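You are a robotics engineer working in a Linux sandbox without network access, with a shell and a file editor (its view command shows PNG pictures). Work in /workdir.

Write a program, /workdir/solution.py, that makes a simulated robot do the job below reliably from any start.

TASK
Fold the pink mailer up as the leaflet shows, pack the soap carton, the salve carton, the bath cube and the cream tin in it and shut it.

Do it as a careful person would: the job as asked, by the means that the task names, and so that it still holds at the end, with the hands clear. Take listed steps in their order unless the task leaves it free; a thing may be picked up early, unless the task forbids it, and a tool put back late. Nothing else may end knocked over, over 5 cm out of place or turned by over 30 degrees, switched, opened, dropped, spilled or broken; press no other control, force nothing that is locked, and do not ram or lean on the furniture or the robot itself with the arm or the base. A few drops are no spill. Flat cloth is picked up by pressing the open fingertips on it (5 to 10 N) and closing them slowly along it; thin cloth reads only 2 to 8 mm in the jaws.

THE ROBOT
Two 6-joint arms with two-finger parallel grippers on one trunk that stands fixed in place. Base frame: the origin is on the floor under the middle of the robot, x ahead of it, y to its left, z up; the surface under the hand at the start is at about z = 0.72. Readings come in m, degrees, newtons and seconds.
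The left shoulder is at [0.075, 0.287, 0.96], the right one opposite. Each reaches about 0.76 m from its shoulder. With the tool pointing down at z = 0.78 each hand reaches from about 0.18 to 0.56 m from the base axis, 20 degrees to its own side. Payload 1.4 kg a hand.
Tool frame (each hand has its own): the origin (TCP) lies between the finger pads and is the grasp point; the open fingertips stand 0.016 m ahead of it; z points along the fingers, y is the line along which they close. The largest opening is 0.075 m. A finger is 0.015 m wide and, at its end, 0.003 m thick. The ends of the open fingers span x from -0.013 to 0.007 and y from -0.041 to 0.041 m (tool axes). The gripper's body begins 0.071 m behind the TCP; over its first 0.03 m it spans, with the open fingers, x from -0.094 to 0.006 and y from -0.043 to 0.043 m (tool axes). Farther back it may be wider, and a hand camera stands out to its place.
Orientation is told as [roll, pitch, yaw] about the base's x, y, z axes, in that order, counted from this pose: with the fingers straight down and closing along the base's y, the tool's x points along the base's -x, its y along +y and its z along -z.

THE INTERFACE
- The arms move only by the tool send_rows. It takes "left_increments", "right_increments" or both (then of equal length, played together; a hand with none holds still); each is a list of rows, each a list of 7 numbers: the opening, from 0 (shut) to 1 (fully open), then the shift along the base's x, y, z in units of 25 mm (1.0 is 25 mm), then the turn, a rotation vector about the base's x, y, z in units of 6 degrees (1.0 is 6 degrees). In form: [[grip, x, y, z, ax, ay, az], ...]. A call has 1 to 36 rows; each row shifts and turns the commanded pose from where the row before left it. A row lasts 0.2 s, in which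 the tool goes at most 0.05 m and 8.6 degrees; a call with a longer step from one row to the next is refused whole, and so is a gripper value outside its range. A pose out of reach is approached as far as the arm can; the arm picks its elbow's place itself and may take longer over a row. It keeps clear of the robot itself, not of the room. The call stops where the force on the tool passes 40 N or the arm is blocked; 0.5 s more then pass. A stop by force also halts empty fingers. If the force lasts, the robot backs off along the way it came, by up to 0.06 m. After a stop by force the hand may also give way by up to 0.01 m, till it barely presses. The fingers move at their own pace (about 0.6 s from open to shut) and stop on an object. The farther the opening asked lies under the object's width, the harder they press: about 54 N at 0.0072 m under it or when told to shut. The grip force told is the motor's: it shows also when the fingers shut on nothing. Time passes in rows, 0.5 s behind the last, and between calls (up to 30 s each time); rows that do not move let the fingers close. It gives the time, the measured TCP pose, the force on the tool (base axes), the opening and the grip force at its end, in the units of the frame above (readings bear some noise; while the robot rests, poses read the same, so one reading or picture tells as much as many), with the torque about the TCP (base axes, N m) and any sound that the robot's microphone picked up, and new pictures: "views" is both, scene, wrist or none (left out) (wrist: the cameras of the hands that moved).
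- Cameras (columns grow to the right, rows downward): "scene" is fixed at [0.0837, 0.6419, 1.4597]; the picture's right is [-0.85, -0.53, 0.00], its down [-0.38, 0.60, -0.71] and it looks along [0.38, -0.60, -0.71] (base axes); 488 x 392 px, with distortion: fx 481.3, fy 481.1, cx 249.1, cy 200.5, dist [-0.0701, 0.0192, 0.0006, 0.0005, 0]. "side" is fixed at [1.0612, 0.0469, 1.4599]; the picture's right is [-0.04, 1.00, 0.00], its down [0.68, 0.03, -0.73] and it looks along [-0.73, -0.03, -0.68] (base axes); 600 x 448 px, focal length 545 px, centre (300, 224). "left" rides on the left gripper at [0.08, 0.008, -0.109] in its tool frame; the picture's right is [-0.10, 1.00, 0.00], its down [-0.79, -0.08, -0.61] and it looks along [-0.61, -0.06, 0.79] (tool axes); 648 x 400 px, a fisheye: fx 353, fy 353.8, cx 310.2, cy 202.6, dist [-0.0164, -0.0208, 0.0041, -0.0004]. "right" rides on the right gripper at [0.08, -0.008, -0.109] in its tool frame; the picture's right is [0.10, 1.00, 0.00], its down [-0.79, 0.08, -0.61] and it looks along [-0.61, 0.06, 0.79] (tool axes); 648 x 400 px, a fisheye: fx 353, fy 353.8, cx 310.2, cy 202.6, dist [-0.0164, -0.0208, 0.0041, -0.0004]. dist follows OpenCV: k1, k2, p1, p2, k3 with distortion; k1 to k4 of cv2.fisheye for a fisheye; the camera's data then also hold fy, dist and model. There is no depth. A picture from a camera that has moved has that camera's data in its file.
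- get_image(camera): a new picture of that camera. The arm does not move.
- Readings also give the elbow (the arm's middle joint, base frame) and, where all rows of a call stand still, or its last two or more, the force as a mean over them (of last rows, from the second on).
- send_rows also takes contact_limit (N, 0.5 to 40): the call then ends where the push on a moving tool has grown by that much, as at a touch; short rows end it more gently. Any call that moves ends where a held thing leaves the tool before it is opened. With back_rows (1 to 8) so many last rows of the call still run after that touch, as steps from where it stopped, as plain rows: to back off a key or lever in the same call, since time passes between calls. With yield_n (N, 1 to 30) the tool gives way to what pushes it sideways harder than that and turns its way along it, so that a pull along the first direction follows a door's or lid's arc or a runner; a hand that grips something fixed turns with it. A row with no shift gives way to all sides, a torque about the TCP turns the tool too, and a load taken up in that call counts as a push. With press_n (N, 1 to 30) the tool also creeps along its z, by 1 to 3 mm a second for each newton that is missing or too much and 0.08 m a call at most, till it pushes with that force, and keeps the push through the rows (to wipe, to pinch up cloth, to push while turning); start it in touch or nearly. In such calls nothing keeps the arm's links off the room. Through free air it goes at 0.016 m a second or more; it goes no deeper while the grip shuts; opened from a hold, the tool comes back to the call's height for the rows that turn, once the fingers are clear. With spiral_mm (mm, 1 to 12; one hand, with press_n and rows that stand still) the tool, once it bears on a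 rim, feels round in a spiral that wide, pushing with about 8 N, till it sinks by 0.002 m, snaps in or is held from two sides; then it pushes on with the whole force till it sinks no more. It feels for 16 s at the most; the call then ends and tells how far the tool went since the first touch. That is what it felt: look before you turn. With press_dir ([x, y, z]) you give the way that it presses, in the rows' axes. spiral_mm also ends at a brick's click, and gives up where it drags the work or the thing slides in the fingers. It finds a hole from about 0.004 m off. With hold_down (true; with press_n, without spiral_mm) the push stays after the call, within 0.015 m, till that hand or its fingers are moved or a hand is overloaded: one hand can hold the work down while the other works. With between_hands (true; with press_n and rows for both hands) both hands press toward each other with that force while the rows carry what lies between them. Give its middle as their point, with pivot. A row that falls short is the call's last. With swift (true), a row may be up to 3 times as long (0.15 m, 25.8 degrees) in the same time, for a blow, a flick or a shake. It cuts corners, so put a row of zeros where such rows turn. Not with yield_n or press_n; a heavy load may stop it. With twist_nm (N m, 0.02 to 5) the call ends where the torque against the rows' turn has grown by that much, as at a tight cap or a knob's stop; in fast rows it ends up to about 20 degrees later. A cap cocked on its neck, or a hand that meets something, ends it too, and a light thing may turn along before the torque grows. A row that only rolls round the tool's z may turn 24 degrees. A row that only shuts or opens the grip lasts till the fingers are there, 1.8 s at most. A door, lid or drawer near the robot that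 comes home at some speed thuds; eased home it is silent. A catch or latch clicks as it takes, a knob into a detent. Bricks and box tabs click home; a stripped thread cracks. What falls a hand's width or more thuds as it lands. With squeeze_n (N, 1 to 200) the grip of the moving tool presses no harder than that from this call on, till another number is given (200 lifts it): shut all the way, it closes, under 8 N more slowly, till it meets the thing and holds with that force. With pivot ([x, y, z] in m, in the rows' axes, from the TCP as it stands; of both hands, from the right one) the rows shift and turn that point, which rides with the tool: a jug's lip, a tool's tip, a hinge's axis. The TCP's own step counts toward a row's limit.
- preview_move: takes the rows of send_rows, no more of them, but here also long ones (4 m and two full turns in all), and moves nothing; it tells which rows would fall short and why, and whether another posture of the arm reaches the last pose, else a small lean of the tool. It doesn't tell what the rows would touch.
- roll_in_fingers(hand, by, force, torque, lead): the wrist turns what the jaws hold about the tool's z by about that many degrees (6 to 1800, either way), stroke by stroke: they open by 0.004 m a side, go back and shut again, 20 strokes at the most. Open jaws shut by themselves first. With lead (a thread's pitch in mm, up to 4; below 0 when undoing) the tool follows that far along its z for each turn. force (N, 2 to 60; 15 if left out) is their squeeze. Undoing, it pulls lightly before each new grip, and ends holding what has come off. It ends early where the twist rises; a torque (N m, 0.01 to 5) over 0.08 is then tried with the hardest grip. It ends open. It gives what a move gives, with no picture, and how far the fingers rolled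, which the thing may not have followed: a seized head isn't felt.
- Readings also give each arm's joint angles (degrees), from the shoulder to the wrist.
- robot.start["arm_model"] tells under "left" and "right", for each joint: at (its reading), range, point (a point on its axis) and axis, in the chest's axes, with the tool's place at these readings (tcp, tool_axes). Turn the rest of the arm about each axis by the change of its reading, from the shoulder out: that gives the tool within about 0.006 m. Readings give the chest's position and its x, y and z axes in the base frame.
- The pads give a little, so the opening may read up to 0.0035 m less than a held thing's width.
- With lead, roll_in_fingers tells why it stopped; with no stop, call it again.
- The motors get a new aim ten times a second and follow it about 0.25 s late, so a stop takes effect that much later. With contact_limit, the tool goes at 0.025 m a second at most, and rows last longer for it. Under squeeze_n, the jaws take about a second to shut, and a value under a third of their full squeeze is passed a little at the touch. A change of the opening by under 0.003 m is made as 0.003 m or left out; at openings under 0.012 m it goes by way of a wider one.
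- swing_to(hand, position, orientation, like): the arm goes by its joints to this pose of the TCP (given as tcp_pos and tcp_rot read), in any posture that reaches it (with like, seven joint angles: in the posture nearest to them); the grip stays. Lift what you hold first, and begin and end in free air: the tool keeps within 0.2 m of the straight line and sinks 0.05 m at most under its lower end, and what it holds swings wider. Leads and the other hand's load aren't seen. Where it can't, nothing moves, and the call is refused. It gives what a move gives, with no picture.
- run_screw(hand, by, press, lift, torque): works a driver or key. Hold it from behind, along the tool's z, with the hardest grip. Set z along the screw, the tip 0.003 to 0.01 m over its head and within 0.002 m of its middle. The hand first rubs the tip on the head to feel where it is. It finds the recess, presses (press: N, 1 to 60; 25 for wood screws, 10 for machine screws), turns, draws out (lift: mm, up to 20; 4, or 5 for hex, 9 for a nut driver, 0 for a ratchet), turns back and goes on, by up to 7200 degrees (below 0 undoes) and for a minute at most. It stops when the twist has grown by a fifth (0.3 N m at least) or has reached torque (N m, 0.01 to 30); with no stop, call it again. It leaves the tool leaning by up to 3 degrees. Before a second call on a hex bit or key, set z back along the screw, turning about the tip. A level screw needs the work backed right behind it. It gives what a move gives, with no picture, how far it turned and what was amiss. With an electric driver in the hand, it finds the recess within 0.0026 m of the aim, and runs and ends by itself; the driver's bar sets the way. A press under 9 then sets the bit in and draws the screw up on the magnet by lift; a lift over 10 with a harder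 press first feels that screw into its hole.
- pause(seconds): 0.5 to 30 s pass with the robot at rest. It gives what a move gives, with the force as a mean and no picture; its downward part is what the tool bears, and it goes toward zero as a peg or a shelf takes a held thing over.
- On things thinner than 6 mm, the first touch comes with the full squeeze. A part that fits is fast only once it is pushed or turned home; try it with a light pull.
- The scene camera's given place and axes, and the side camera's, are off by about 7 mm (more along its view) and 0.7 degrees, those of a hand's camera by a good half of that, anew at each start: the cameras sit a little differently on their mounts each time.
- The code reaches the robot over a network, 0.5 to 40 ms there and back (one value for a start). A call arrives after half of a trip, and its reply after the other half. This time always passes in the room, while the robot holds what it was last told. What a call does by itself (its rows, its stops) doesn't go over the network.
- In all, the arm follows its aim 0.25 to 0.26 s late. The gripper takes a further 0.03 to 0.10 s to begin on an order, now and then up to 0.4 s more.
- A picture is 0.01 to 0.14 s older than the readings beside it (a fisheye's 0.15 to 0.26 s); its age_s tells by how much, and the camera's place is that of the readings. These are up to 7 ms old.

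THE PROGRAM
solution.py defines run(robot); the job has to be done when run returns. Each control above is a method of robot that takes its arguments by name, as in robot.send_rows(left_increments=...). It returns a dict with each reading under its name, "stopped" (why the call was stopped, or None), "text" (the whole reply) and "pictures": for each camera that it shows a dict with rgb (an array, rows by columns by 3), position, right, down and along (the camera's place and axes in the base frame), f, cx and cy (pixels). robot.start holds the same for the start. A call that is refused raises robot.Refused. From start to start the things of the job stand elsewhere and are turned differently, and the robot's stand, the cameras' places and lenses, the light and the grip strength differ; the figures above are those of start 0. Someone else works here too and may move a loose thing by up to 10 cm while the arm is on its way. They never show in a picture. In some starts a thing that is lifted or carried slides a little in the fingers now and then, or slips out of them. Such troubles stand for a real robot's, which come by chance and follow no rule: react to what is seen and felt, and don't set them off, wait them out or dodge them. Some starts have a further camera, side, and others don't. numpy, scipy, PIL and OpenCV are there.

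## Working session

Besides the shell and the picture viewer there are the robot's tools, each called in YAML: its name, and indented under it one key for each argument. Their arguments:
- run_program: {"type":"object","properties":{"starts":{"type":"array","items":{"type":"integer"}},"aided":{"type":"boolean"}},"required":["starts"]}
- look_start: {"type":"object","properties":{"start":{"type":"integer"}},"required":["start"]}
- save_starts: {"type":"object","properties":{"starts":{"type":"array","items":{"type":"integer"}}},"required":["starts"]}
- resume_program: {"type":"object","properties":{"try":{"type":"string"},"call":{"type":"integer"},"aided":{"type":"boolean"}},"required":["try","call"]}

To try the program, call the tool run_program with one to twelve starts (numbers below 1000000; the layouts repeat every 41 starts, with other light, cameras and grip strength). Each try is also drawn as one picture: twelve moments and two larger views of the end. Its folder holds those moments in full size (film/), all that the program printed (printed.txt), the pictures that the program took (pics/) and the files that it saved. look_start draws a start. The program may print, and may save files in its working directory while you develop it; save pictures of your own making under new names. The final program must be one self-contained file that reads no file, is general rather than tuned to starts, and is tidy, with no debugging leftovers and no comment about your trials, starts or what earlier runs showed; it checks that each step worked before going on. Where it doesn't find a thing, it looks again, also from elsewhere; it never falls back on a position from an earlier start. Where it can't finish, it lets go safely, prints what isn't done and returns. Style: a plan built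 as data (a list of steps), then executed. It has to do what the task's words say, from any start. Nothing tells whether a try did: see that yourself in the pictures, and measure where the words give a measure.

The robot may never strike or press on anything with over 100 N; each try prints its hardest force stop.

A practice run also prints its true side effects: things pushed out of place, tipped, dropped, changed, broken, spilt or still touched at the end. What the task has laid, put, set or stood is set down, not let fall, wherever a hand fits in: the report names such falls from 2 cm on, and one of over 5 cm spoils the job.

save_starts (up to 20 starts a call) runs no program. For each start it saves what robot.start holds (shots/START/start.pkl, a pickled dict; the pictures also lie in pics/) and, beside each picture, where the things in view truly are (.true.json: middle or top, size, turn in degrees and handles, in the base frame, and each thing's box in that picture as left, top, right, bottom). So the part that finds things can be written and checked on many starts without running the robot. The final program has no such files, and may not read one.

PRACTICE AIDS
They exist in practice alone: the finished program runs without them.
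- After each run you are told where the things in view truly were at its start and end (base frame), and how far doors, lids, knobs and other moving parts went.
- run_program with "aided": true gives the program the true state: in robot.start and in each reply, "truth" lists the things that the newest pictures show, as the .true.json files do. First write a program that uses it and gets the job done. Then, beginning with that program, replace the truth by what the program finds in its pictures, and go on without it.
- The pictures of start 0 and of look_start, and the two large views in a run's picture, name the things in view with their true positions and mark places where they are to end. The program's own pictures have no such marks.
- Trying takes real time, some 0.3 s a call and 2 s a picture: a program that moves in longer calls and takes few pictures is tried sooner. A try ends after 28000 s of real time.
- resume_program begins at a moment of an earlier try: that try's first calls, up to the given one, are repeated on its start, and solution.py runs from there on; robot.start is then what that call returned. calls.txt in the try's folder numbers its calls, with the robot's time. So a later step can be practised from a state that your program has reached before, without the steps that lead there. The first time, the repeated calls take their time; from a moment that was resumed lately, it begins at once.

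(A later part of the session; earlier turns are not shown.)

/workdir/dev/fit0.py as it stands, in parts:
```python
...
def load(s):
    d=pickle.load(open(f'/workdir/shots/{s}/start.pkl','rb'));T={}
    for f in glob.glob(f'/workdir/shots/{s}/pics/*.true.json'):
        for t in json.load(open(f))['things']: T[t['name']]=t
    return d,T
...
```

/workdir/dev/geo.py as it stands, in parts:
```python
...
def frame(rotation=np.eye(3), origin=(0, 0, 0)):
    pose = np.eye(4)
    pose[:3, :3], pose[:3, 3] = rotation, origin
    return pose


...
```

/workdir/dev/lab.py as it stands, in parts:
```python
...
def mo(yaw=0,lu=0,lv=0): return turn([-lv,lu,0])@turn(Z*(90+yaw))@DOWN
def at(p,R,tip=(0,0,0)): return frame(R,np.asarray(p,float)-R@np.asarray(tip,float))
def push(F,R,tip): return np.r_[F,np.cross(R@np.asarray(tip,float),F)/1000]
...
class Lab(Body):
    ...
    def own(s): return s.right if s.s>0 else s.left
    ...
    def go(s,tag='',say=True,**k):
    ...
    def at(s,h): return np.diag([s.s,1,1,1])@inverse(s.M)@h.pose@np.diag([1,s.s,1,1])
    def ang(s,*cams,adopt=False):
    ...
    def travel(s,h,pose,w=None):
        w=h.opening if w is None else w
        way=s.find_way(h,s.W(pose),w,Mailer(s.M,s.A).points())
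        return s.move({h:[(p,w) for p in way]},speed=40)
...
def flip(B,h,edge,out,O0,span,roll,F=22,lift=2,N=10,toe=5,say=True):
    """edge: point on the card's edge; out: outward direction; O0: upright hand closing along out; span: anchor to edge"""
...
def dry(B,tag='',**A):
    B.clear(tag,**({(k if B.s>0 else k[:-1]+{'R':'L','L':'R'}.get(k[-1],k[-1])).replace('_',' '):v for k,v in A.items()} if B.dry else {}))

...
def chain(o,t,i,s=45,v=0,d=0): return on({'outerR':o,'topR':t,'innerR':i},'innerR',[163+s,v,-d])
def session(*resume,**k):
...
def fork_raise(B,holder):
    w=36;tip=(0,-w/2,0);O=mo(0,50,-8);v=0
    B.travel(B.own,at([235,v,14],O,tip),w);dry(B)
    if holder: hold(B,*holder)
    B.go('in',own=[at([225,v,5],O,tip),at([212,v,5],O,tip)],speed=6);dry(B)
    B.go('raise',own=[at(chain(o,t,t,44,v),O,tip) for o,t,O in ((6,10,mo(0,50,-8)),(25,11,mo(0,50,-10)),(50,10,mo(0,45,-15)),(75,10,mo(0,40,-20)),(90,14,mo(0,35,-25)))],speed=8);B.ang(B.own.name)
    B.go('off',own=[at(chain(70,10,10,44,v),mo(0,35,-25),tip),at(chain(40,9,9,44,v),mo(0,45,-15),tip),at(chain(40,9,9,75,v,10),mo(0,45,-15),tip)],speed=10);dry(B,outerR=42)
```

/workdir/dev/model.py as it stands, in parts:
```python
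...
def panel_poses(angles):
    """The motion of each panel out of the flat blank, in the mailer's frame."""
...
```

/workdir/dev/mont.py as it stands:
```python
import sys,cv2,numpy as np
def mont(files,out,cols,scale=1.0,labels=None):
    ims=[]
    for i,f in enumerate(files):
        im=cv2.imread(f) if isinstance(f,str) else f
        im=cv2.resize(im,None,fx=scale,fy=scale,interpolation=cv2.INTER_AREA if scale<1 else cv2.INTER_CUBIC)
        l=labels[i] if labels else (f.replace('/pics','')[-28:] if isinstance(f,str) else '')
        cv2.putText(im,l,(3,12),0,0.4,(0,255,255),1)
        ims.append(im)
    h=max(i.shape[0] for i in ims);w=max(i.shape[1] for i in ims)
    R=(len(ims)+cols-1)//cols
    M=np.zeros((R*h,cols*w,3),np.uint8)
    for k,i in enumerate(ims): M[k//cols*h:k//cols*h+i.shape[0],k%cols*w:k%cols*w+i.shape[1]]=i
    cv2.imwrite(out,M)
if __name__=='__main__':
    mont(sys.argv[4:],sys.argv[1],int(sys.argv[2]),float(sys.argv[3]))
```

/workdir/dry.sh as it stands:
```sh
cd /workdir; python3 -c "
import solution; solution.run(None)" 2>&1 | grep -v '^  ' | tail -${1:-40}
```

resume_program:
  try: "061_start37"
  call: 154
  aided: true

```text
start 37: the program ran to its end; ended at 366 s after 11 calls; force stops 0; side effects: parcel left front ear is still touched; parcel left back ear is still touched; picture: runs/062_start37/film.png
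truly, at the start (base frame, m): pink mailer middle [0.366, -0.018, 0.721], turned -85.0 degrees; soap carton middle [0.311, 0.261, 0.73], turned -88.0 degrees; pink mailer inside top [0.37, -0.017, 0.723], turned -85.0 degrees; salve carton middle [0.319, -0.34, 0.73], turned -75.0 degrees; bath cube middle [0.396, 0.298, 0.731], turned -88.0 degrees; cream tin middle [0.391, -0.326, 0.729], turned -92.0 degrees; pink mailer left outer wall middle [0.354, 0.109, 0.721], turned to -0.0 degrees (shut 90.0, open 0.0); pink mailer left wall top middle [0.351, 0.141, 0.721], turned to 0.0 degrees (shut 90.0, open 0.0); pink mailer left front ear middle [0.274, 0.092, 0.721], turned to -0.0 degrees (shut 90.0, open 0.0); pink mailer right inner wall middle [0.384, -0.209, 0.721], turned to 0.0 degrees (shut 90.0, open 0.0); pink mailer right wall top middle [0.381, -0.177, 0.721], turned to 0.0 degrees (shut 90.0, open 0.0); pink mailer left inner wall middle [0.348, 0.173, 0.721], turned to 0.0 degrees (shut 90.0, open 0.0); pink mailer right front ear middle [0.296, -0.144, 0.721], turned to -0.0 degrees (shut 90.0, open 0.0); pink mailer right outer wall middle [0.378, -0.145, 0.721], turned to -0.0 degrees (shut 90.0, open 0.0); pink mailer left back ear middle [0.436, 0.108, 0.721], turned to 0.0 degrees (shut 90.0, open 0.0); pink mailer front wall middle [0.284, -0.026, 0.721], turned to 0.0 degrees (shut 90.0, open 0.0)
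truly, at the end (base frame, m): pink mailer middle [0.4, 0.0, 0.721], turned -87.0 degrees; soap carton middle [0.311, 0.261, 0.73], turned -88.0 degrees; pink mailer inside top [0.404, 0.0, 0.723], turned -87.0 degrees; salve carton middle [0.319, -0.34, 0.73], turned -75.0 degrees; bath cube middle [0.396, 0.298, 0.731], turned -88.0 degrees; cream tin middle [0.391, -0.326, 0.729], turned -92.0 degrees; pink mailer left front ear middle [0.36, 0.094, 0.752], turned to 84.8 degrees (shut 90.0, open 0.0); pink mailer left back ear middle [0.43, 0.098, 0.753], turned to 85.5 degrees (shut 90.0, open 0.0); pink mailer right inner wall middle [0.409, -0.162, 0.788], turned to 15.7 degrees (shut 90.0, open 0.0); pink mailer left outer wall middle [0.393, 0.127, 0.722], turned to 0.0 degrees (shut 90.0, open 0.0); pink mailer left lid wing middle [0.469, 0.112, 0.83], turned to 0.0 degrees (shut 90.0, open 0.0); pink mailer right wall top middle [0.408, -0.145, 0.762], turned to 1.4 degrees (shut 90.0, open 0.0); pink mailer left wall top middle [0.391, 0.159, 0.722], turned to 0.3 degrees (shut 90.0, open 0.0); pink mailer front wall middle [0.342, -0.004, 0.75], turned to 81.4 degrees (shut 90.0, open 0.0); pink mailer back wall middle [0.459, 0.003, 0.75], turned to 79.2 degrees (shut 90.0, open 0.0); pink mailer right lid wing middle [0.482, -0.104, 0.83], turned to -0.0 degrees (shut 90.0, open 0.0)
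truly, parts that move: pink mailer left outer wall turns from 90 (shut) to 0 (open) degrees: -0 at the start, -0 to -0 on the way, 0 at the end; pink mailer left wall top turns from 90 (shut) to 0 (open) degrees: 0 at the start, 0 to 0.3 on the way, 0.3 at the end; pink mailer left front ear turns from 90 (shut) to 0 (open) degrees: -0 at the start, -1.2 to 156.7 on the way, 84.8 at the end; pink mailer right inner wall turns from 90 (shut) to 0 (open) degrees: 0 at the start, 0 to 37.6 on the way, 15.7 at the end; pink mailer right wall top turns from 90 (shut) to 0 (open) degrees: 0 at the start, -0.4 to 8 on the way, 1.4 at the end; pink mailer left inner wall turns from 90 (shut) to 0 (open) degrees: 0 at the start, 0 to 0 on the way, 0 at the end; pink mailer right front ear turns from 90 (shut) to 0 (open) degrees: -0 at the start, -0 to 88.1 on the way, 88.1 at the end; pink mailer right outer wall turns from 90 (shut) to 0 (open) degrees: -0 at the start, -0 to 87.2 on the way, 40.9 at the end
    156 at [0. 0.] 0 z0.721 t0 {}
157 on l [71.8 -3.4 60. ] off [ 1.1 -3.4 -5.3] w 73.6
    158 at [0. 0.] 0 z0.721 t0 {}
159 half l [70.7 -4.5 56.6] off [ 1.  -4.5 -3.7] w 48.1
    161 at [0. 0.] 0 z0.721 t0 {'back earL': 82.7, 'front': 72.4, 'back': 71.5}
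162 full l [69.  -3.4 49.6] off [ 0.3 -3.4 -1.7] w 16.9
    165 at [0. 0.] 0 z0.721 t0 {'front earL': 84.8, 'back earL': 85.5, 'front': 81.4, 'back': 79.2}
real 19 sim 365.7
```

```bash
cd /workdir; ls runs/062_start37/pics/*.png; python3 dev/mont.py /tmp/m.png 2 1 $(ls runs/062_start37/pics/*_left.png | tail -3) $(ls runs/062_start37/pics/*_right.png | tail -1)
```

```text
runs/062_start37/pics/202_side.png
runs/062_start37/pics/205_left.png
runs/062_start37/pics/207_left.png
runs/062_start37/pics/209_left.png
runs/062_start37/pics/210_side.png
runs/062_start37/pics/212_left.png
runs/062_start37/pics/213_side.png
runs/062_start37/pics/214_right.png
```

View /tmp/m.png

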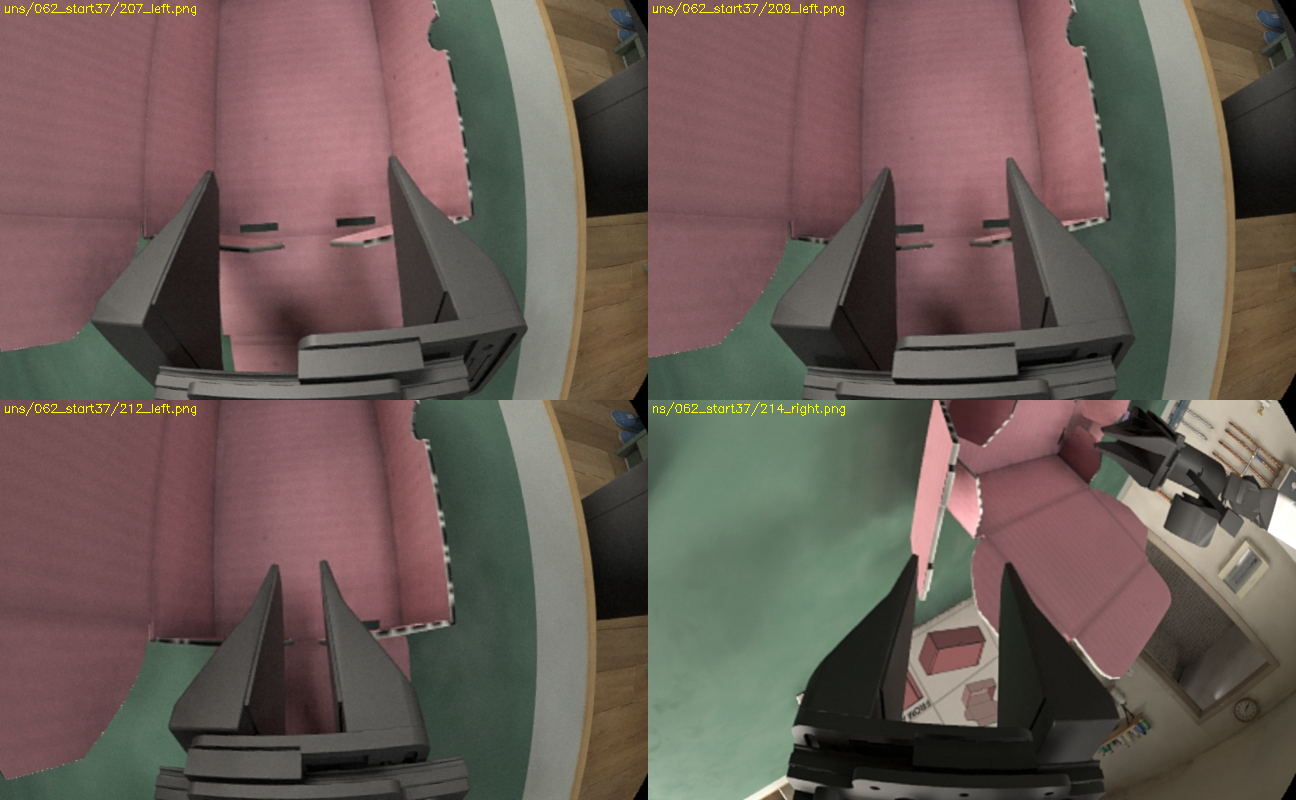

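```bash
cd /workdir; cat > solution.py <<'E'
import sys; sys.path.insert(0,'/workdir/dev')
from lab import *
@session(61,154)
def run(B):
    B.s=-1
    O=mo(-90,44,0);tip=(-22,0,-18);F=lambda f:push([0,0,-f],O,tip)
    B.travel(B.own,at([99,0,78],O,tip),74);dry(B)
    B.go('on',own=[at([99,0,60],O,tip),(None,None,F(13))],speed=6,wait=2);B.ang('left');print(B.own.felt)
    B.go('half',own=[(at([98,0,56],O,tip),48,F(13))],speed=1,wait=1);B.ang('left');print(B.own.felt)
    B.go('full',own=[(at([97,0,49],O,tip),22,F(13))],speed=1.5,wait=1);B.ang('left');print(B.own.felt)
    B.go('wait',own=[(None,)],wait=30);B.ang('left','side')
E
./dry.sh 8
```

```text
 l m7 z64 bar61  | r m42 z111 bar61  | hands 239 lead [4, 7]
[ 1.   1.  -2.3]
[ 1.   1.  -2.3]
[ 1.   1.  -2.3]
```

resume_program:
  try: "061_start37"
  call: 154
  aided: true

```text
start 37: the program ran to its end; ended at 373 s after 10 calls; force stops 0; side effects: parcel left front ear is still touched; parcel left back ear is still touched; picture: runs/063_start37/film.png
truly, at the start (base frame, m): pink mailer middle [0.366, -0.018, 0.721], turned -85.0 degrees; soap carton middle [0.311, 0.261, 0.73], turned -88.0 degrees; pink mailer inside top [0.37, -0.017, 0.723], turned -85.0 degrees; salve carton middle [0.319, -0.34, 0.73], turned -75.0 degrees; bath cube middle [0.396, 0.298, 0.731], turned -88.0 degrees; cream tin middle [0.391, -0.326, 0.729], turned -92.0 degrees; pink mailer left outer wall middle [0.354, 0.109, 0.721], turned to -0.0 degrees (shut 90.0, open 0.0); pink mailer left wall top middle [0.351, 0.141, 0.721], turned to 0.0 degrees (shut 90.0, open 0.0); pink mailer left front ear middle [0.274, 0.092, 0.721], turned to -0.0 degrees (shut 90.0, open 0.0); pink mailer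 right inner wall middle [0.384, -0.209, 0.721], turned to 0.0 degrees (shut 90.0, open 0.0); pink mailer right wall top middle [0.381, -0.177, 0.721], turned to 0.0 degrees (shut 90.0, open 0.0); pink mailer left inner wall middle [0.348, 0.173, 0.721], turned to 0.0 degrees (shut 90.0, open 0.0); pink mailer right front ear middle [0.296, -0.144, 0.721], turned to -0.0 degrees (shut 90.0, open 0.0); pink mailer right outer wall middle [0.378, -0.145, 0.721], turned to -0.0 degrees (shut 90.0, open 0.0); pink mailer left back ear middle [0.436, 0.108, 0.721], turned to 0.0 degrees (shut 90.0, open 0.0); pink mailer front wall middle [0.284, -0.026, 0.721], turned to 0.0 degrees (shut 90.0, open 0.0)
truly, at the end (base frame, m): pink mailer middle [0.4, 0.0, 0.721], turned -87.0 degrees; soap carton middle [0.311, 0.261, 0.73], turned -88.0 degrees; pink mailer inside top [0.404, 0.0, 0.723], turned -87.0 degrees; salve carton middle [0.319, -0.34, 0.73], turned -75.0 degrees; bath cube middle [0.396, 0.298, 0.731], turned -88.0 degrees; cream tin middle [0.391, -0.326, 0.729], turned -92.0 degrees; pink mailer left back ear middle [0.424, 0.1, 0.749], turned to 80.3 degrees (shut 90.0, open 0.0); pink mailer left front ear middle [0.362, 0.096, 0.75], turned to 80.4 degrees (shut 90.0, open 0.0); pink mailer right inner wall middle [0.41, -0.168, 0.782], turned to 15.6 degrees (shut 90.0, open 0.0); pink mailer left outer wall middle [0.392, 0.127, 0.722], turned to 0.1 degrees (shut 90.0, open 0.0); pink mailer left lid wing middle [0.448, 0.111, 0.833], turned to 0.0 degrees (shut 90.0, open 0.0); pink mailer left wall top middle [0.39, 0.159, 0.722], turned to 0.3 degrees (shut 90.0, open 0.0); pink mailer right wall top middle [0.409, -0.148, 0.757], turned to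 1.3 degrees (shut 90.0, open 0.0); pink mailer back wall middle [0.453, 0.003, 0.751], turned to 90.2 degrees (shut 90.0, open 0.0); pink mailer front wall middle [0.345, -0.004, 0.75], turned to 88.7 degrees (shut 90.0, open 0.0); pink mailer right lid wing middle [0.461, -0.105, 0.833], turned to -0.0 degrees (shut 90.0, open 0.0)
truly, parts that move: pink mailer left outer wall turns from 90 (shut) to 0 (open) degrees: -0 at the start, -0 to 0.1 on the way, 0.1 at the end; pink mailer left wall top turns from 90 (shut) to 0 (open) degrees: 0 at the start, 0 to 0.3 on the way, 0.3 at the end; pink mailer left front ear turns from 90 (shut) to 0 (open) degrees: -0 at the start, -0 to 81.2 on the way, 80.4 at the end; pink mailer right inner wall turns from 90 (shut) to 0 (open) degrees: 0 at the start, 0 to 15.8 on the way, 15.6 at the end; pink mailer right wall top turns from 90 (shut) to 0 (open) degrees: 0 at the start, 0 to 1.4 on the way, 1.3 at the end; pink mailer left inner wall turns from 90 (shut) to 0 (open) degrees: 0 at the start, 0 to 0 on the way, 0 at the end; pink mailer right front ear turns from 90 (shut) to 0 (open) degrees: -0 at the start, -0 to -0 on the way, -0 at the end; pink mailer right outer wall turns from 90 (shut) to 0 (open) degrees: -0 at the start, -0 to 40.9 on the way, 40.9 at the end
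156 on l [71.9 -2.9 57.8] off [ 1.2 -2.9 -4.6] w 73.5
    157 at [0. 0.] 0 z0.721 t0 {}
[ 0.   0.5 15.2]
158 half l [71.2 -3.2 53.5] off [ 1.5 -3.2 -4.8] w 47.5
    159 at [0. 0.] 0 z0.721 t0 {'back earL': 79.4, 'back': 80.3, 'front': 78.4}
[-2.7  2.5 15.9]
160 full l [72.2 -2.6 45.7] off [ 3.5 -2.6 -5.6] w 20.5
    161 at [0. 0.] 0 z0.721 t0 {'back': 90.2, 'front': 88.6}
[-1.7  2.4 15.1]
162 wait l [72.  -2.6 45.7] off [ 3.3 -2.6 -5.6] w 20.5
    164 at [0. 0.] 0 z0.721 t0 {}
real 28 sim 372.6
```

```bash
cd /workdir; cat > solution.py <<'E'
import sys; sys.path.insert(0,'/workdir/dev')
from lab import *
@session(63,164)
def run(B):
    B.s=1
    w=60;v=0;lv=-28;tip=lambda w:(0,w/2,0)
    B.travel(B.own,at(chain(36,1,16,42,v,16),mo(0,42,-20),tip(w)),w);dry(B);B.ang('right')
    for o,t,i,lu,w,d,f in ((38,1,17,42,60,3,0),(68,8,22,35,60,3,0),(80,20,35,25,60,2,0),(80,40,48,18,60,1,1),(80,55,60,12,60,0,2),(82,68,72,6,54,0,2),(85,80,80,0,40,0,2)):
        P=panel_poses({'outerR':o,'topR':t,'innerR':i})['innerR']
        B.go(f'{o} {t} {i}',own=[(at(chain(o,t,i,42,v,d),mo(0,lu,lv),tip(w)),w,P[:3,2]*f)],speed=6,say=o>70);dry(B,t,outerR=o,topR=t,innerR=i)
        if t>30: B.ang('right')
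    B.go('shut',own=[(at([96,v,17],mo(0,0,lv)),0,[0,0,-2])],wait=5,squeeze_n=15);B.ang('right')
    B.go('hard',own=[(at([96,v,16.5],mo(0,0,lv)),0,[0,0,-2])],wait=5,squeeze_n=40);B.ang('right','side','left')
E
./dry.sh 8
```

```text
 l m7 z35 bar61 front earL:3 back earL:3 wingL:-0 | r m44 z33 bar61  | hands 252 lead [65, 7]
1 l m7 z35 bar61 front earL:3 back earL:3 wingL:-0 | r m44 z43 bar61 innerR:-1 | hands 238 lead [65, 3]
8 l m7 z35 bar61 front earL:3 back earL:3 wingL:-0 | r m43 z81 bar61 innerR:-0 | hands 188 lead [65, 6]
20 l m7 z35 bar61 front earL:3 back earL:3 wingL:-0 | r m46 z86 bar61 tuck:9 innerR:-1 | hands 147 lead [65, 4]
40 l m7 z35 bar61 front earL:3 back earL:3 wingL:-0 | r m48 z73 bar61 lid:8 tuck:1 outerR:12 topR:12 innerR:-1 wingR:11 | hands 127 lead [65, 8]
55 l m7 z35 bar61 front earL:3 back earL:3 wingL:-0 | r m50 z58 bar61 lid:1 tuck:3 innerR:-1 wingR:-0 | hands 125 lead [65, 16]
68 l m7 z35 bar61 front earL:3 back earL:3 wingL:-0 | r m52 z47 bar61 lid:1 tuck:12 innerR:-1 wingR:-0 | hands 119 lead [65, 17]
80 l m7 z35 bar61 front earL:3 back earL:3 wingL:-0 | r m55 z42 bar61 lid:1 innerR:-1 wingR:1 | hands 116 lead [65, 17]
```

resume_program:
  try: "063_start37"
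  call: 164
  aided: true

```text
start 37: the program ran to its end; ended at 390 s after 19 calls; force stops 0; side effects: parcel right side is still touched; parcel right inner is still touched; parcel left front ear is still touched; parcel left back ear is still touched; picture: runs/064_start37/film.png
truly, at the start (base frame, m): pink mailer middle [0.366, -0.018, 0.721], turned -85.0 degrees; soap carton middle [0.311, 0.261, 0.73], turned -88.0 degrees; pink mailer inside top [0.37, -0.017, 0.723], turned -85.0 degrees; salve carton middle [0.319, -0.34, 0.73], turned -75.0 degrees; bath cube middle [0.396, 0.298, 0.731], turned -88.0 degrees; cream tin middle [0.391, -0.326, 0.729], turned -92.0 degrees; pink mailer left outer wall middle [0.354, 0.109, 0.721], turned to -0.0 degrees (shut 90.0, open 0.0); pink mailer left wall top middle [0.351, 0.141, 0.721], turned to 0.0 degrees (shut 90.0, open 0.0); pink mailer left front ear middle [0.274, 0.092, 0.721], turned to -0.0 degrees (shut 90.0, open 0.0); pink mailer right inner wall middle [0.384, -0.209, 0.721], turned to 0.0 degrees (shut 90.0, open 0.0); pink mailer right wall top middle [0.381, -0.177, 0.721], turned to 0.0 degrees (shut 90.0, open 0.0); pink mailer left inner wall middle [0.348, 0.173, 0.721], turned to 0.0 degrees (shut 90.0, open 0.0); pink mailer right front ear middle [0.296, -0.144, 0.721], turned to -0.0 degrees (shut 90.0, open 0.0); pink mailer right outer wall middle [0.378, -0.145, 0.721], turned to -0.0 degrees (shut 90.0, open 0.0); pink mailer left back ear middle [0.436, 0.108, 0.721], turned to 0.0 degrees (shut 90.0, open 0.0); pink mailer front wall middle [0.284, -0.026, 0.721], turned to 0.0 degrees (shut 90.0, open 0.0)
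truly, at the end (base frame, m): pink mailer middle [0.4, -0.001, 0.721], turned -87.0 degrees; soap carton middle [0.311, 0.261, 0.73], turned -88.0 degrees; pink mailer inside top [0.404, 0.0, 0.723], turned -87.0 degrees; salve carton middle [0.319, -0.34, 0.73], turned -75.0 degrees; bath cube middle [0.396, 0.298, 0.731], turned -88.0 degrees; cream tin middle [0.391, -0.326, 0.729], turned -92.0 degrees; pink mailer right outer wall middle [0.406, -0.099, 0.751], turned to 90.0 degrees (shut 90.0, open 0.0); pink mailer right inner wall middle [0.405, -0.092, 0.753], turned to 109.7 degrees (shut 90.0, open 0.0); pink mailer right front ear middle [0.375, -0.097, 0.75], turned to 89.5 degrees (shut 90.0, open 0.0); pink mailer right wall top middle [0.406, -0.095, 0.781], turned to 70.5 degrees (shut 90.0, open 0.0); pink mailer right back ear middle [0.436, -0.094, 0.749], turned to 89.5 degrees (shut 90.0, open 0.0); pink mailer left back ear middle [0.424, 0.1, 0.749], turned to 81.0 degrees (shut 90.0, open 0.0); pink mailer left front ear middle [0.363, 0.096, 0.75], turned to 80.9 degrees (shut 90.0, open 0.0); pink mailer left outer wall middle [0.392, 0.127, 0.722], turned to 0.1 degrees (shut 90.0, open 0.0); pink mailer left lid wing middle [0.447, 0.111, 0.833], turned to 0.0 degrees (shut 90.0, open 0.0); pink mailer left wall top middle [0.39, 0.159, 0.722], turned to 0.3 degrees (shut 90.0, open 0.0)
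truly, parts that move: pink mailer left outer wall turns from 90 (shut) to 0 (open) degrees: -0 at the start, -0 to 0.1 on the way, 0.1 at the end; pink mailer left wall top turns from 90 (shut) to 0 (open) degrees: 0 at the start, 0 to 0.3 on the way, 0.3 at the end; pink mailer left front ear turns from 90 (shut) to 0 (open) degrees: -0 at the start, -0 to 81.2 on the way, 80.9 at the end; pink mailer right inner wall turns from 90 (shut) to 0 (open) degrees: 0 at the start, 0 to 109.7 on the way, 109.7 at the end; pink mailer right wall top turns from 90 (shut) to 0 (open) degrees: 0 at the start, 0 to 98.2 on the way, 70.5 at the end; pink mailer left inner wall turns from 90 (shut) to 0 (open) degrees: 0 at the start, 0 to 0 on the way, 0 at the end; pink mailer right front ear turns from 90 (shut) to 0 (open) degrees: -0 at the start, -0 to 90 on the way, 89.5 at the end; pink mailer right outer wall turns from 90 (shut) to 0 (open) degrees: -0 at the start, -0 to 90.4 on the way, 90 at the end
    166 at [0. 0.] 0 z0.721 t0 {'outerR': 35.7}
169 80 20 35 r [111.2   3.1  85.2] off [4.1 0.  0.2] w 59.7
170 80 40 48 r [94.1  2.2 68.2] off [ 1.1 -0.1  1.8] w 59.8
    171 at [ 1.  -0.1] 0 z0.721 t0 {'topR': 35.5, 'innerR': 38.7, 'outerR': 90.4, 'front earR': 90.0, 'back earR': 90.0}
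172 80 55 60 r [93.2  1.1 47.6] off [ 1.1 -0.4 -0.1] w 59.8
    173 at [ 1.  -0.1] 0 z0.721 t0 {'topR': 74.2}
174 82 68 72 r [96.4  1.5 33.6] off [1.  0.8 1.3] w 54.0
    175 at [ 1.  -0.1] 0 z0.721 t0 {'topR': 98.0, 'outerR': 88.5, 'innerR': 41.0}
176 85 80 80 r [98.4  2.8 26.3] off [0.5 2.8 2.9] w 40.6
    177 at [ 1.  -0.1] 0 z0.721 t0 {'innerR': 58.0}
178 shut r [90.2  1.4 17.3] off [-5.8  1.4  0.3] w 24.2
    179 at [ 1.  -0.1] 0 z0.721 t0 {'innerR': 64.7, 'topR': 96.2}
180 hard r [96.4  1.3 17.3] off [0.4 1.3 0.8] w 8.6
    183 at [ 1.  -0.1] 0 z0.721 t0 {'innerR': 109.7, 'topR': 70.5}
real 36 sim 390.1
```

```bash
cd /workdir; cat > solution.py <<'E'
import sys; sys.path.insert(0,'/workdir/dev')
from lab import *
@session(64,183)
def run(B):
    B.s=1
    for w in (9,13,17,40):
        r=B.go(f'w{w}',own=[(at([96,0,16.5+w/100],mo(0,0,-28)),w,[0,0,-2])],wait=3);B.ang('right')
    print(r['text'][:900])
    B.ang('side','left')
E
./dry.sh 3
```

```text
Traceback (most recent call last):
KeyError: 'text'
```

resume_program:
  try: "064_start37"
  call: 183
  aided: true

```text
start 37: the program ran to its end; ended at 396 s after 10 calls; force stops 0; side effects: parcel left front ear is still touched; parcel left back ear is still touched; picture: runs/065_start37/film.png
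truly, at the start (base frame, m): pink mailer middle [0.366, -0.018, 0.721], turned -85.0 degrees; soap carton middle [0.311, 0.261, 0.73], turned -88.0 degrees; pink mailer inside top [0.37, -0.017, 0.723], turned -85.0 degrees; salve carton middle [0.319, -0.34, 0.73], turned -75.0 degrees; bath cube middle [0.396, 0.298, 0.731], turned -88.0 degrees; cream tin middle [0.391, -0.326, 0.729], turned -92.0 degrees; pink mailer left outer wall middle [0.354, 0.109, 0.721], turned to -0.0 degrees (shut 90.0, open 0.0); pink mailer left wall top middle [0.351, 0.141, 0.721], turned to 0.0 degrees (shut 90.0, open 0.0); pink mailer left front ear middle [0.274, 0.092, 0.721], turned to -0.0 degrees (shut 90.0, open 0.0); pink mailer right inner wall middle [0.384, -0.209, 0.721], turned to 0.0 degrees (shut 90.0, open 0.0); pink mailer right wall top middle [0.381, -0.177, 0.721], turned to 0.0 degrees (shut 90.0, open 0.0); pink mailer left inner wall middle [0.348, 0.173, 0.721], turned to 0.0 degrees (shut 90.0, open 0.0); pink mailer right front ear middle [0.296, -0.144, 0.721], turned to -0.0 degrees (shut 90.0, open 0.0); pink mailer right outer wall middle [0.378, -0.145, 0.721], turned to -0.0 degrees (shut 90.0, open 0.0); pink mailer left back ear middle [0.436, 0.108, 0.721], turned to 0.0 degrees (shut 90.0, open 0.0); pink mailer front wall middle [0.284, -0.026, 0.721], turned to 0.0 degrees (shut 90.0, open 0.0)
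truly, at the end (base frame, m): pink mailer middle [0.4, -0.001, 0.721], turned -87.0 degrees; soap carton middle [0.311, 0.261, 0.73], turned -88.0 degrees; pink mailer inside top [0.404, -0.001, 0.723], turned -87.0 degrees; salve carton middle [0.319, -0.34, 0.73], turned -75.0 degrees; bath cube middle [0.396, 0.298, 0.731], turned -88.0 degrees; cream tin middle [0.391, -0.326, 0.729], turned -92.0 degrees; pink mailer right outer wall middle [0.405, -0.099, 0.751], turned to 89.7 degrees (shut 90.0, open 0.0); pink mailer right inner wall middle [0.405, -0.092, 0.752], turned to 101.5 degrees (shut 90.0, open 0.0); pink mailer right front ear middle [0.374, -0.098, 0.75], turned to 89.5 degrees (shut 90.0, open 0.0); pink mailer right wall top middle [0.405, -0.096, 0.78], turned to 77.6 degrees (shut 90.0, open 0.0); pink mailer right back ear middle [0.435, -0.094, 0.749], turned to 89.5 degrees (shut 90.0, open 0.0); pink mailer left back ear middle [0.424, 0.099, 0.749], turned to 80.7 degrees (shut 90.0, open 0.0); pink mailer left front ear middle [0.363, 0.096, 0.75], turned to 80.8 degrees (shut 90.0, open 0.0); pink mailer left outer wall middle [0.392, 0.126, 0.722], turned to 0.1 degrees (shut 90.0, open 0.0); pink mailer left lid wing middle [0.446, 0.11, 0.833], turned to 0.0 degrees (shut 90.0, open 0.0); pink mailer left wall top middle [0.39, 0.158, 0.722], turned to 0.3 degrees (shut 90.0, open 0.0)
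truly, parts that move: pink mailer left outer wall turns from 90 (shut) to 0 (open) degrees: -0 at the start, -0 to 0.1 on the way, 0.1 at the end; pink mailer left wall top turns from 90 (shut) to 0 (open) degrees: 0 at the start, 0 to 0.3 on the way, 0.3 at the end; pink mailer left front ear turns from 90 (shut) to 0 (open) degrees: -0 at the start, -0 to 80.9 on the way, 80.8 at the end; pink mailer right inner wall turns from 90 (shut) to 0 (open) degrees: 0 at the start, 0 to 109.7 on the way, 101.5 at the end; pink mailer right wall top turns from 90 (shut) to 0 (open) degrees: 0 at the start, 0 to 98.2 on the way, 77.6 at the end; pink mailer left inner wall turns from 90 (shut) to 0 (open) degrees: 0 at the start, 0 to 0 on the way, 0 at the end; pink mailer right front ear turns from 90 (shut) to 0 (open) degrees: -0 at the start, -0 to 90 on the way, 89.5 at the end; pink mailer right outer wall turns from 90 (shut) to 0 (open) degrees: -0 at the start, -0 to 90.4 on the way, 89.7 at the end
184 w9 r [96.4 -0.6 16.7] off [ 0.4 -0.6  0.1] w 8.5
    185 at [ 1.  -0.1] 0 z0.722 t0 {'innerR': 105.5, 'topR': 74.8}
186 w13 r [96.9 -1.8 16. ] off [ 0.9 -1.8 -0.6] w 12.5
    187 at [ 1.  -0.1] 0 z0.721 t0 {'innerR': 102.1, 'topR': 77.0}
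188 w17 r [97.7 -3.5 15.6] off [ 1.7 -3.5 -1. ] w 17.5
    189 at [ 1.  -0.1] 0 z0.721 t0 {}
190 w40 r [98.2 -4.8 15. ] off [ 2.2 -4.8 -1.9] w 39.5
    191 at [ 1.  -0.1] 0 z0.721 t0 {}
t: 395.9
left_tcp_pos: [0.3947, 0.0835, 0.781]
left_tcp_rot: [1.7, 44.5, 95.0]
left_contact_force: [-1.7, 0.6, 13.9]
left_mean force: [-1.36, 1.38, 14.45]
left_wrist_torque: [0.26, 0.02, 0.06]
left_grip_width: 0.0205
left_grasp_force: 0.2
left_joint angles: [11.9, 40.7, 0.0, 123.5, 2.1, 47.2, 111.5]
left_elbow: [0.2477, 0.2601, 1.1601]
right_tcp_pos: [0.397, -0.1037, 0.7434]
right_tcp_rot: [-2.2, -24.1, 4.8]
right_contact_force: [0.3, 0.5, -1.0]
right_mean force: [0.86, 0.11, -0.91]
right_wrist_torque: [-0.02, -0.01, 0.06]
right_grip_width: 0.0395
right_grasp_force: 0.0
right_joint angles: [33.0, 36.4, 0.0, 116.3, 6.8, 103.1, 26.3]
right_elbow: [0.208, -0.204, 1.173]
right joints allow a turn about the tool's z of: [90.0, -150.0]
chest position: [-0.0002, -0.0, 0.9599]
chest axes: [[1.0, 0.0, 0.0002], [0.0, 1.0, 0.0], [-0.0002, 0.0, 1.0]]
    193 at [ 1.  -0.1] 0 z0.721 t0 {}
real 15 sim 395.9
```

```bash
cd /workdir/dev; python3 - <<'E'
from lab import *
L=pickle.load(open('/workdir/runs/065_start37/log.pkl','rb'))
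for i in range(170,len(L)):
    t=L[i].get('text','')
    ex=[l for l in t.split('\n') if not l.startswith(('left','right','chest','t:'))]
    if ex and 'send' not in ex[0]: print(i,[e[:100] for e in ex][:3])
E
cd ..; python3 dev/mont.py /tmp/m.png 2 1 $(ls runs/065_start37/pics/*_right.png | tail -1) $(ls runs/065_start37/pics/*_left.png | tail -1)
```

```text
171 ['taken']
173 ['taken']
175 ['taken']
177 ['taken']
179 ['taken']
181 ['taken']
182 ['taken']
183 ['taken']
185 ['taken']
187 ['taken']
189 ['taken']
191 ['taken']
192 ['taken']
193 ['taken']
```

View /tmp/m.png

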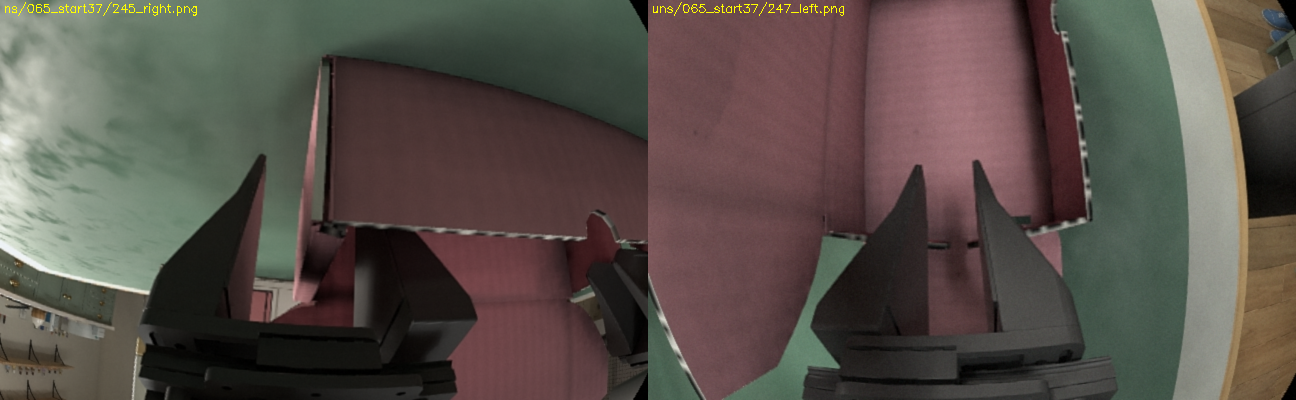

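```bash
cd /workdir; cat > solution.py <<'E'
import sys; sys.path.insert(0,'/workdir/dev')
from lab import *
@session(65,193)
def run(B):
    B.s=1;O=mo(0,0,-28)
    B.go(own=[at([96,-20,75],O),(at([96,-8,75],O),0)],speed=12,say=False)
    for f in (4,8,14,20):
        r=B.go(f'f{f}',own=[(at([94.5,-5,63],O),0,[0,0,-f])],wait=2,speed=5);B.ang('right')
    B.go(own=[(None,None,[0,0,0]),at([96,-20,85],O)]);B.ang('right')
    B.s=-1;B.go(own=[(None,None,[0,0,0]),frame(origin=[10,0,35])@B.at(B.own)]);B.ang('side','left','right')
E
./dry.sh 3
```

```text
(no output)
```

resume_program:
  try: "065_start37"
  call: 193
  aided: true

```text
start 37: the program ran to its end; ended at 407 s after 15 calls; force stops 0; side effects: none; picture: runs/066_start37/film.png
truly, at the start (base frame, m): pink mailer middle [0.366, -0.018, 0.721], turned -85.0 degrees; soap carton middle [0.311, 0.261, 0.73], turned -88.0 degrees; pink mailer inside top [0.37, -0.017, 0.723], turned -85.0 degrees; salve carton middle [0.319, -0.34, 0.73], turned -75.0 degrees; bath cube middle [0.396, 0.298, 0.731], turned -88.0 degrees; cream tin middle [0.391, -0.326, 0.729], turned -92.0 degrees; pink mailer left outer wall middle [0.354, 0.109, 0.721], turned to -0.0 degrees (shut 90.0, open 0.0); pink mailer left wall top middle [0.351, 0.141, 0.721], turned to 0.0 degrees (shut 90.0, open 0.0); pink mailer left front ear middle [0.274, 0.092, 0.721], turned to -0.0 degrees (shut 90.0, open 0.0); pink mailer right inner wall middle [0.384, -0.209, 0.721], turned to 0.0 degrees (shut 90.0, open 0.0); pink mailer right wall top middle [0.381, -0.177, 0.721], turned to 0.0 degrees (shut 90.0, open 0.0); pink mailer left inner wall middle [0.348, 0.173, 0.721], turned to 0.0 degrees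 (shut 90.0, open 0.0); pink mailer right front ear middle [0.296, -0.144, 0.721], turned to -0.0 degrees (shut 90.0, open 0.0); pink mailer right outer wall middle [0.378, -0.145, 0.721], turned to -0.0 degrees (shut 90.0, open 0.0); pink mailer left back ear middle [0.436, 0.108, 0.721], turned to 0.0 degrees (shut 90.0, open 0.0); pink mailer front wall middle [0.284, -0.026, 0.721], turned to 0.0 degrees (shut 90.0, open 0.0)
truly, at the end (base frame, m): pink mailer middle [0.4, -0.001, 0.721], turned -87.0 degrees; soap carton middle [0.311, 0.261, 0.73], turned -88.0 degrees; pink mailer inside top [0.404, -0.001, 0.723], turned -87.0 degrees; salve carton middle [0.319, -0.34, 0.73], turned -75.0 degrees; bath cube middle [0.396, 0.298, 0.731], turned -88.0 degrees; cream tin middle [0.391, -0.326, 0.729], turned -92.0 degrees; pink mailer right wall top middle [0.405, -0.097, 0.78], turned to 87.8 degrees (shut 90.0, open 0.0); pink mailer left lid wing middle [0.446, 0.11, 0.833], turned to 0.0 degrees (shut 90.0, open 0.0); pink mailer left front ear middle [0.363, 0.095, 0.75], turned to 80.9 degrees (shut 90.0, open 0.0); pink mailer right front ear middle [0.374, -0.098, 0.75], turned to 89.5 degrees (shut 90.0, open 0.0); pink mailer left back ear middle [0.424, 0.099, 0.749], turned to 81.3 degrees (shut 90.0, open 0.0); pink mailer right inner wall middle [0.405, -0.093, 0.751], turned to 91.5 degrees (shut 90.0, open 0.0); pink mailer right outer wall middle [0.405, -0.1, 0.751], turned to 89.5 degrees (shut 90.0, open 0.0); pink mailer right lid wing middle [0.459, -0.106, 0.833], turned to -0.0 degrees (shut 90.0, open 0.0); pink mailer right back ear middle [0.435, -0.095, 0.749], turned to 89.5 degrees (shut 90.0, open 0.0); pink mailer left outer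 wall middle [0.392, 0.126, 0.722], turned to 0.1 degrees (shut 90.0, open 0.0)
truly, parts that move: pink mailer left outer wall turns from 90 (shut) to 0 (open) degrees: -0 at the start, -0 to 0.1 on the way, 0.1 at the end; pink mailer left wall top turns from 90 (shut) to 0 (open) degrees: 0 at the start, 0 to 0.3 on the way, 0.3 at the end; pink mailer left front ear turns from 90 (shut) to 0 (open) degrees: -0 at the start, -0 to 81 on the way, 80.9 at the end; pink mailer right inner wall turns from 90 (shut) to 0 (open) degrees: 0 at the start, 0 to 109.7 on the way, 91.5 at the end; pink mailer right wall top turns from 90 (shut) to 0 (open) degrees: 0 at the start, 0 to 88.6 on the way, 87.8 at the end; pink mailer left inner wall turns from 90 (shut) to 0 (open) degrees: 0 at the start, 0 to 0 on the way, 0 at the end; pink mailer right front ear turns from 90 (shut) to 0 (open) degrees: -0 at the start, -0 to 90 on the way, 89.5 at the end; pink mailer right outer wall turns from 90 (shut) to 0 (open) degrees: -0 at the start, -0 to 90.4 on the way, 89.5 at the end
195 f4 r [ 98.8 -15.7  63.7] off [  4.3 -10.7   0.7] w 0.6
  !! 195 heard click, click
    196 at [ 1.  -0.1] 0 z0.721 t0 {'topR': 80.5, 'innerR': 98.7}
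197 f8 r [ 98.8 -16.1  63.4] off [  4.3 -11.1   0.4] w 0.6
    198 at [ 1.  -0.1] 0 z0.721 t0 {}
199 f14 r [ 99.1 -17.   62.5] off [  4.6 -12.   -0.5] w 0.6
    200 at [ 1.  -0.1] 0 z0.721 t0 {'topR': 85.2, 'innerR': 94.0}
201 f20 r [ 99.4 -18.3  61. ] off [  4.9 -13.3  -2. ] w 0.6
    202 at [ 1.  -0.1] 0 z0.721 t0 {'topR': 88.6, 'innerR': 91.8}
203  r [ 96.7 -21.4  87. ] off [ 0.7 -1.4  2. ] w 0.6
    204 at [ 1.  -0.1] 0 z0.721 t0 {}
205  l [79.6 -3.3 81.5] off [-1.3 -1.   0.6] w 21.5
    208 at [ 1.  -0.1] 0 z0.721 t0 {}
real 26 sim 407.4
```

```bash
cd /workdir; cat >> dev/lab.py <<'E'
def roll(B,o0=40,N=40):
    w=60;v=0;lv=-30;tip=lambda w:(0,w/2,0)
    B.travel(B.own,at(chain(o0,1,16,42,v,16),mo(0,42,-20),tip(w)),w);dry(B)
    path=[]
    for o,t,i,lu,w,d,f in ((o0+2,1,17,42,60,3,0),(68,8,22,35,60,3,0),(80,20,35,25,60,2,0),(80,40,48,18,60,1,1),(80,55,60,12,60,0,1.5),(82,68,72,6,54,0,1.5),(85,80,80,0,40,0,1)):
        P=panel_poses({'outerR':o,'topR':t,'innerR':i})['innerR']
        path.append((at(chain(o,t,i,42,v,d),mo(0,lu,lv),tip(w)),w,P[:3,2]*f))
    B.go('roll',own=path,speed=7);B.ang(B.own.name)
    B.go('shut',own=[(at([96,v,17],mo(0,0,lv)),0,[0,0,0])],wait=5,squeeze_n=N);B.ang(B.own.name)
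    B.go('open',own=[(at([96,v,16],mo(0,0,lv)),12),(at([96,v,16.5],mo(0,0,lv)),24)],wait=2,squeeze_n=200);B.ang(B.own.name);dry(B,outerR=90,topR=90,innerR=90)
    O=mo(0,0,lv);B.go(own=[at([96,-25,75],O),(at([95,-15,75],O),0)],speed=12,say=False)
    B.go('press',own=[at([94.5,-10,62],O),(None,None,[0,0,-16])],wait=2,speed=5)
    B.go(own=[(None,None,[0,0,0]),at([96,-25,85],O)],say=False);B.ang(B.own.name)
def clasp(B,F=6,v=-12):
    O=mo(0,0,-28);B.travel(B.oth,at([-95,v-20,80],O),30)
    B.go(oth=[at([-95,v,40],O),(at([-95,v,39],O),0)],wait=3,speed=10,squeeze_n=20,say=False);B.go(oth=[(None,None,[0,0,-F])],say=False)
def unclasp(B,v=-12):
    O=mo(0,0,-28);B.go(oth=[(None,None,[0,0,0]),(at([-95,v,40],O),30),at([-95,v-22,82],O)],squeeze_n=200,say=False,speed=12)
E
cat > solution.py <<'E'
import sys; sys.path.insert(0,'/workdir/dev')
from lab import *
@session(66,208)
def run(B):
    B.s=-1
    flip(B,B.own,[222.3,-26,0],X,mo(0),58.5,35);dry(B,topR=2,innerR=14)
    clasp(B)
    fork_raise(B,None);B.ang('left')
    roll(B)
    unclasp(B);B.ang('side','left','right',adopt=True)
E
./dry.sh 13
```

```text
 l m50 z73 bar61 wingL:2 | r m54 z104 bar61  | hands 162 lead [3, 4]
 l m37 z23 bar61  | r m53 z58 bar61 front earR:-1 back earR:9 outerR:-1 topR:0 innerR:-1 | hands 248 lead [5, 32]
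 l m38 z14 bar61 innerL:4 | r m53 z58 bar61 front earR:-1 back earR:9 outerR:-1 topR:0 innerR:-1 | hands 228 lead [3, 32]
 l m44 z111 bar61  | r m53 z58 bar61 front earR:-1 back earR:9 outerR:-1 topR:0 innerR:-1 | hands 198 lead [6, 32]
 l m43 z39 bar61  | r m53 z58 bar61 front earR:-1 back earR:9 outerR:-1 topR:0 innerR:-1 | hands 216 lead [5, 32]
 l m52 z34 bar61 bottom:10 lid:5 front earL:4 back earL:4 outerL:8 topL:6 innerL:6 wingL:5 | r m53 z58 bar61 front earR:-1 back earR:9 outerR:-1 topR:0 innerR:-1 | hands 50 lead [7, 32]
```

resume_program:
  try: "066_start37"
  call: 208
  aided: true

```text
start 37: the program ran to its end; ended at 428 s after 6 calls; force stops 0; side effects: parcel flap is still touched; parcel left dust is still touched; picture: runs/067_start37/film.png
truly, at the start (base frame, m): pink mailer middle [0.366, -0.018, 0.721], turned -85.0 degrees; soap carton middle [0.311, 0.261, 0.73], turned -88.0 degrees; pink mailer inside top [0.37, -0.017, 0.723], turned -85.0 degrees; salve carton middle [0.319, -0.34, 0.73], turned -75.0 degrees; bath cube middle [0.396, 0.298, 0.731], turned -88.0 degrees; cream tin middle [0.391, -0.326, 0.729], turned -92.0 degrees; pink mailer left outer wall middle [0.354, 0.109, 0.721], turned to -0.0 degrees (shut 90.0, open 0.0); pink mailer left wall top middle [0.351, 0.141, 0.721], turned to 0.0 degrees (shut 90.0, open 0.0); pink mailer left front ear middle [0.274, 0.092, 0.721], turned to -0.0 degrees (shut 90.0, open 0.0); pink mailer right inner wall middle [0.384, -0.209, 0.721], turned to 0.0 degrees (shut 90.0, open 0.0); pink mailer right wall top middle [0.381, -0.177, 0.721], turned to 0.0 degrees (shut 90.0, open 0.0); pink mailer left inner wall middle [0.348, 0.173, 0.721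], turned to 0.0 degrees (shut 90.0, open 0.0); pink mailer right front ear middle [0.296, -0.144, 0.721], turned to -0.0 degrees (shut 90.0, open 0.0); pink mailer right outer wall middle [0.378, -0.145, 0.721], turned to -0.0 degrees (shut 90.0, open 0.0); pink mailer left back ear middle [0.436, 0.108, 0.721], turned to 0.0 degrees (shut 90.0, open 0.0); pink mailer front wall middle [0.284, -0.026, 0.721], turned to 0.0 degrees (shut 90.0, open 0.0)
truly, at the end (base frame, m): pink mailer middle [0.384, -0.014, 0.721], turned -95.0 degrees; soap carton middle [0.316, 0.261, 0.73], turned -90.0 degrees; pink mailer inside top [0.388, -0.014, 0.723], turned -95.0 degrees; salve carton middle [0.319, -0.34, 0.73], turned -75.0 degrees; bath cube middle [0.396, 0.298, 0.731], turned -88.0 degrees; cream tin middle [0.391, -0.326, 0.729], turned -92.0 degrees; pink mailer left inner wall middle [0.401, 0.177, 0.723], turned to 2.4 degrees (shut 90.0, open 0.0); pink mailer right wall top middle [0.376, -0.108, 0.78], turned to 87.8 degrees (shut 90.0, open 0.0); pink mailer left wall top middle [0.398, 0.146, 0.722], turned to -0.1 degrees (shut 90.0, open 0.0); pink mailer right lid wing middle [0.429, -0.126, 0.833], turned to -0.0 degrees (shut 90.0, open 0.0); pink mailer left outer wall middle [0.395, 0.113, 0.722], turned to 0.0 degrees (shut 90.0, open 0.0); pink mailer right inner wall middle [0.376, -0.105, 0.751], turned to 91.5 degrees (shut 90.0, open 0.0); pink mailer right outer wall middle [0.375, -0.112, 0.751], turned to 89.5 degrees (shut 90.0, open 0.0); pink mailer right front ear middle [0.345, -0.106, 0.75], turned to 89.5 degrees (shut 90.0, open 0.0); pink mailer right back ear middle [0.406, -0.111, 0.749], turned to 89.5 degrees (shut 90.0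, open 0.0); pink mailer left front ear middle [0.362, 0.088, 0.75], turned to 80.6 degrees (shut 90.0, open 0.0)
truly, parts that move: pink mailer left outer wall turns from 90 (shut) to 0 (open) degrees: -0 at the start, -0 to 0.1 on the way, 0 at the end; pink mailer left wall top turns from 90 (shut) to 0 (open) degrees: 0 at the start, -0.1 to 0.3 on the way, -0.1 at the end; pink mailer left front ear turns from 90 (shut) to 0 (open) degrees: -0 at the start, -0 to 81 on the way, 80.6 at the end; pink mailer right inner wall turns from 90 (shut) to 0 (open) degrees: 0 at the start, 0 to 101.5 on the way, 91.5 at the end; pink mailer right wall top turns from 90 (shut) to 0 (open) degrees: 0 at the start, 0 to 88.6 on the way, 87.8 at the end; pink mailer left inner wall turns from 90 (shut) to 0 (open) degrees: 0 at the start, 0 to 2.4 on the way, 2.4 at the end; pink mailer right front ear turns from 90 (shut) to 0 (open) degrees: -0 at the start, -0 to 90 on the way, 89.5 at the end; pink mailer right outer wall turns from 90 (shut) to 0 (open) degrees: -0 at the start, -0 to 90.4 on the way, 89.5 at the end
210 set [157.6 -27.8   0.9] [229.2 -27.7  -1.8] w 71.6 0.0 211 shut [163.3 -27.9   0.8] [223.1 -27.7  -1.6] w 59.8 6.6 212 load [164.8 -29.1  -1.3] [224.5 -28.8  -3.4] w 59.8 6.0 213 grip [164.8 -29.1  -1.3] [224.5 -28.8  -3.4] w 59.8 6.5 TROUBLE a move was stopped: stopped in row 12 (left hand): the arm was blocked (forearm on something outside); the commanded pose is now the measured one
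real 37 sim 427.9
TROUBLE 214 a move was stopped: stopped in row 12 (left hand): the arm was blocked (forearm on something outside); the commanded pose is now the measured one
real 37 sim 427.9
```

```bash
cd /workdir; ls runs/067_start37/film; python3 dev/mont.py /tmp/m.png 2 1 $(ls runs/067_start37/film/*.png | sed -n '1p;3p;5p;12p')
```

```text
00_396s.png
01_396s.png
02_396s.png
03_417s.png
04_417s.png
05_417s.png
06_417s.png
07_417s.png
08_417s.png
09_428s.png
10_428s.png
11_428s.png
```

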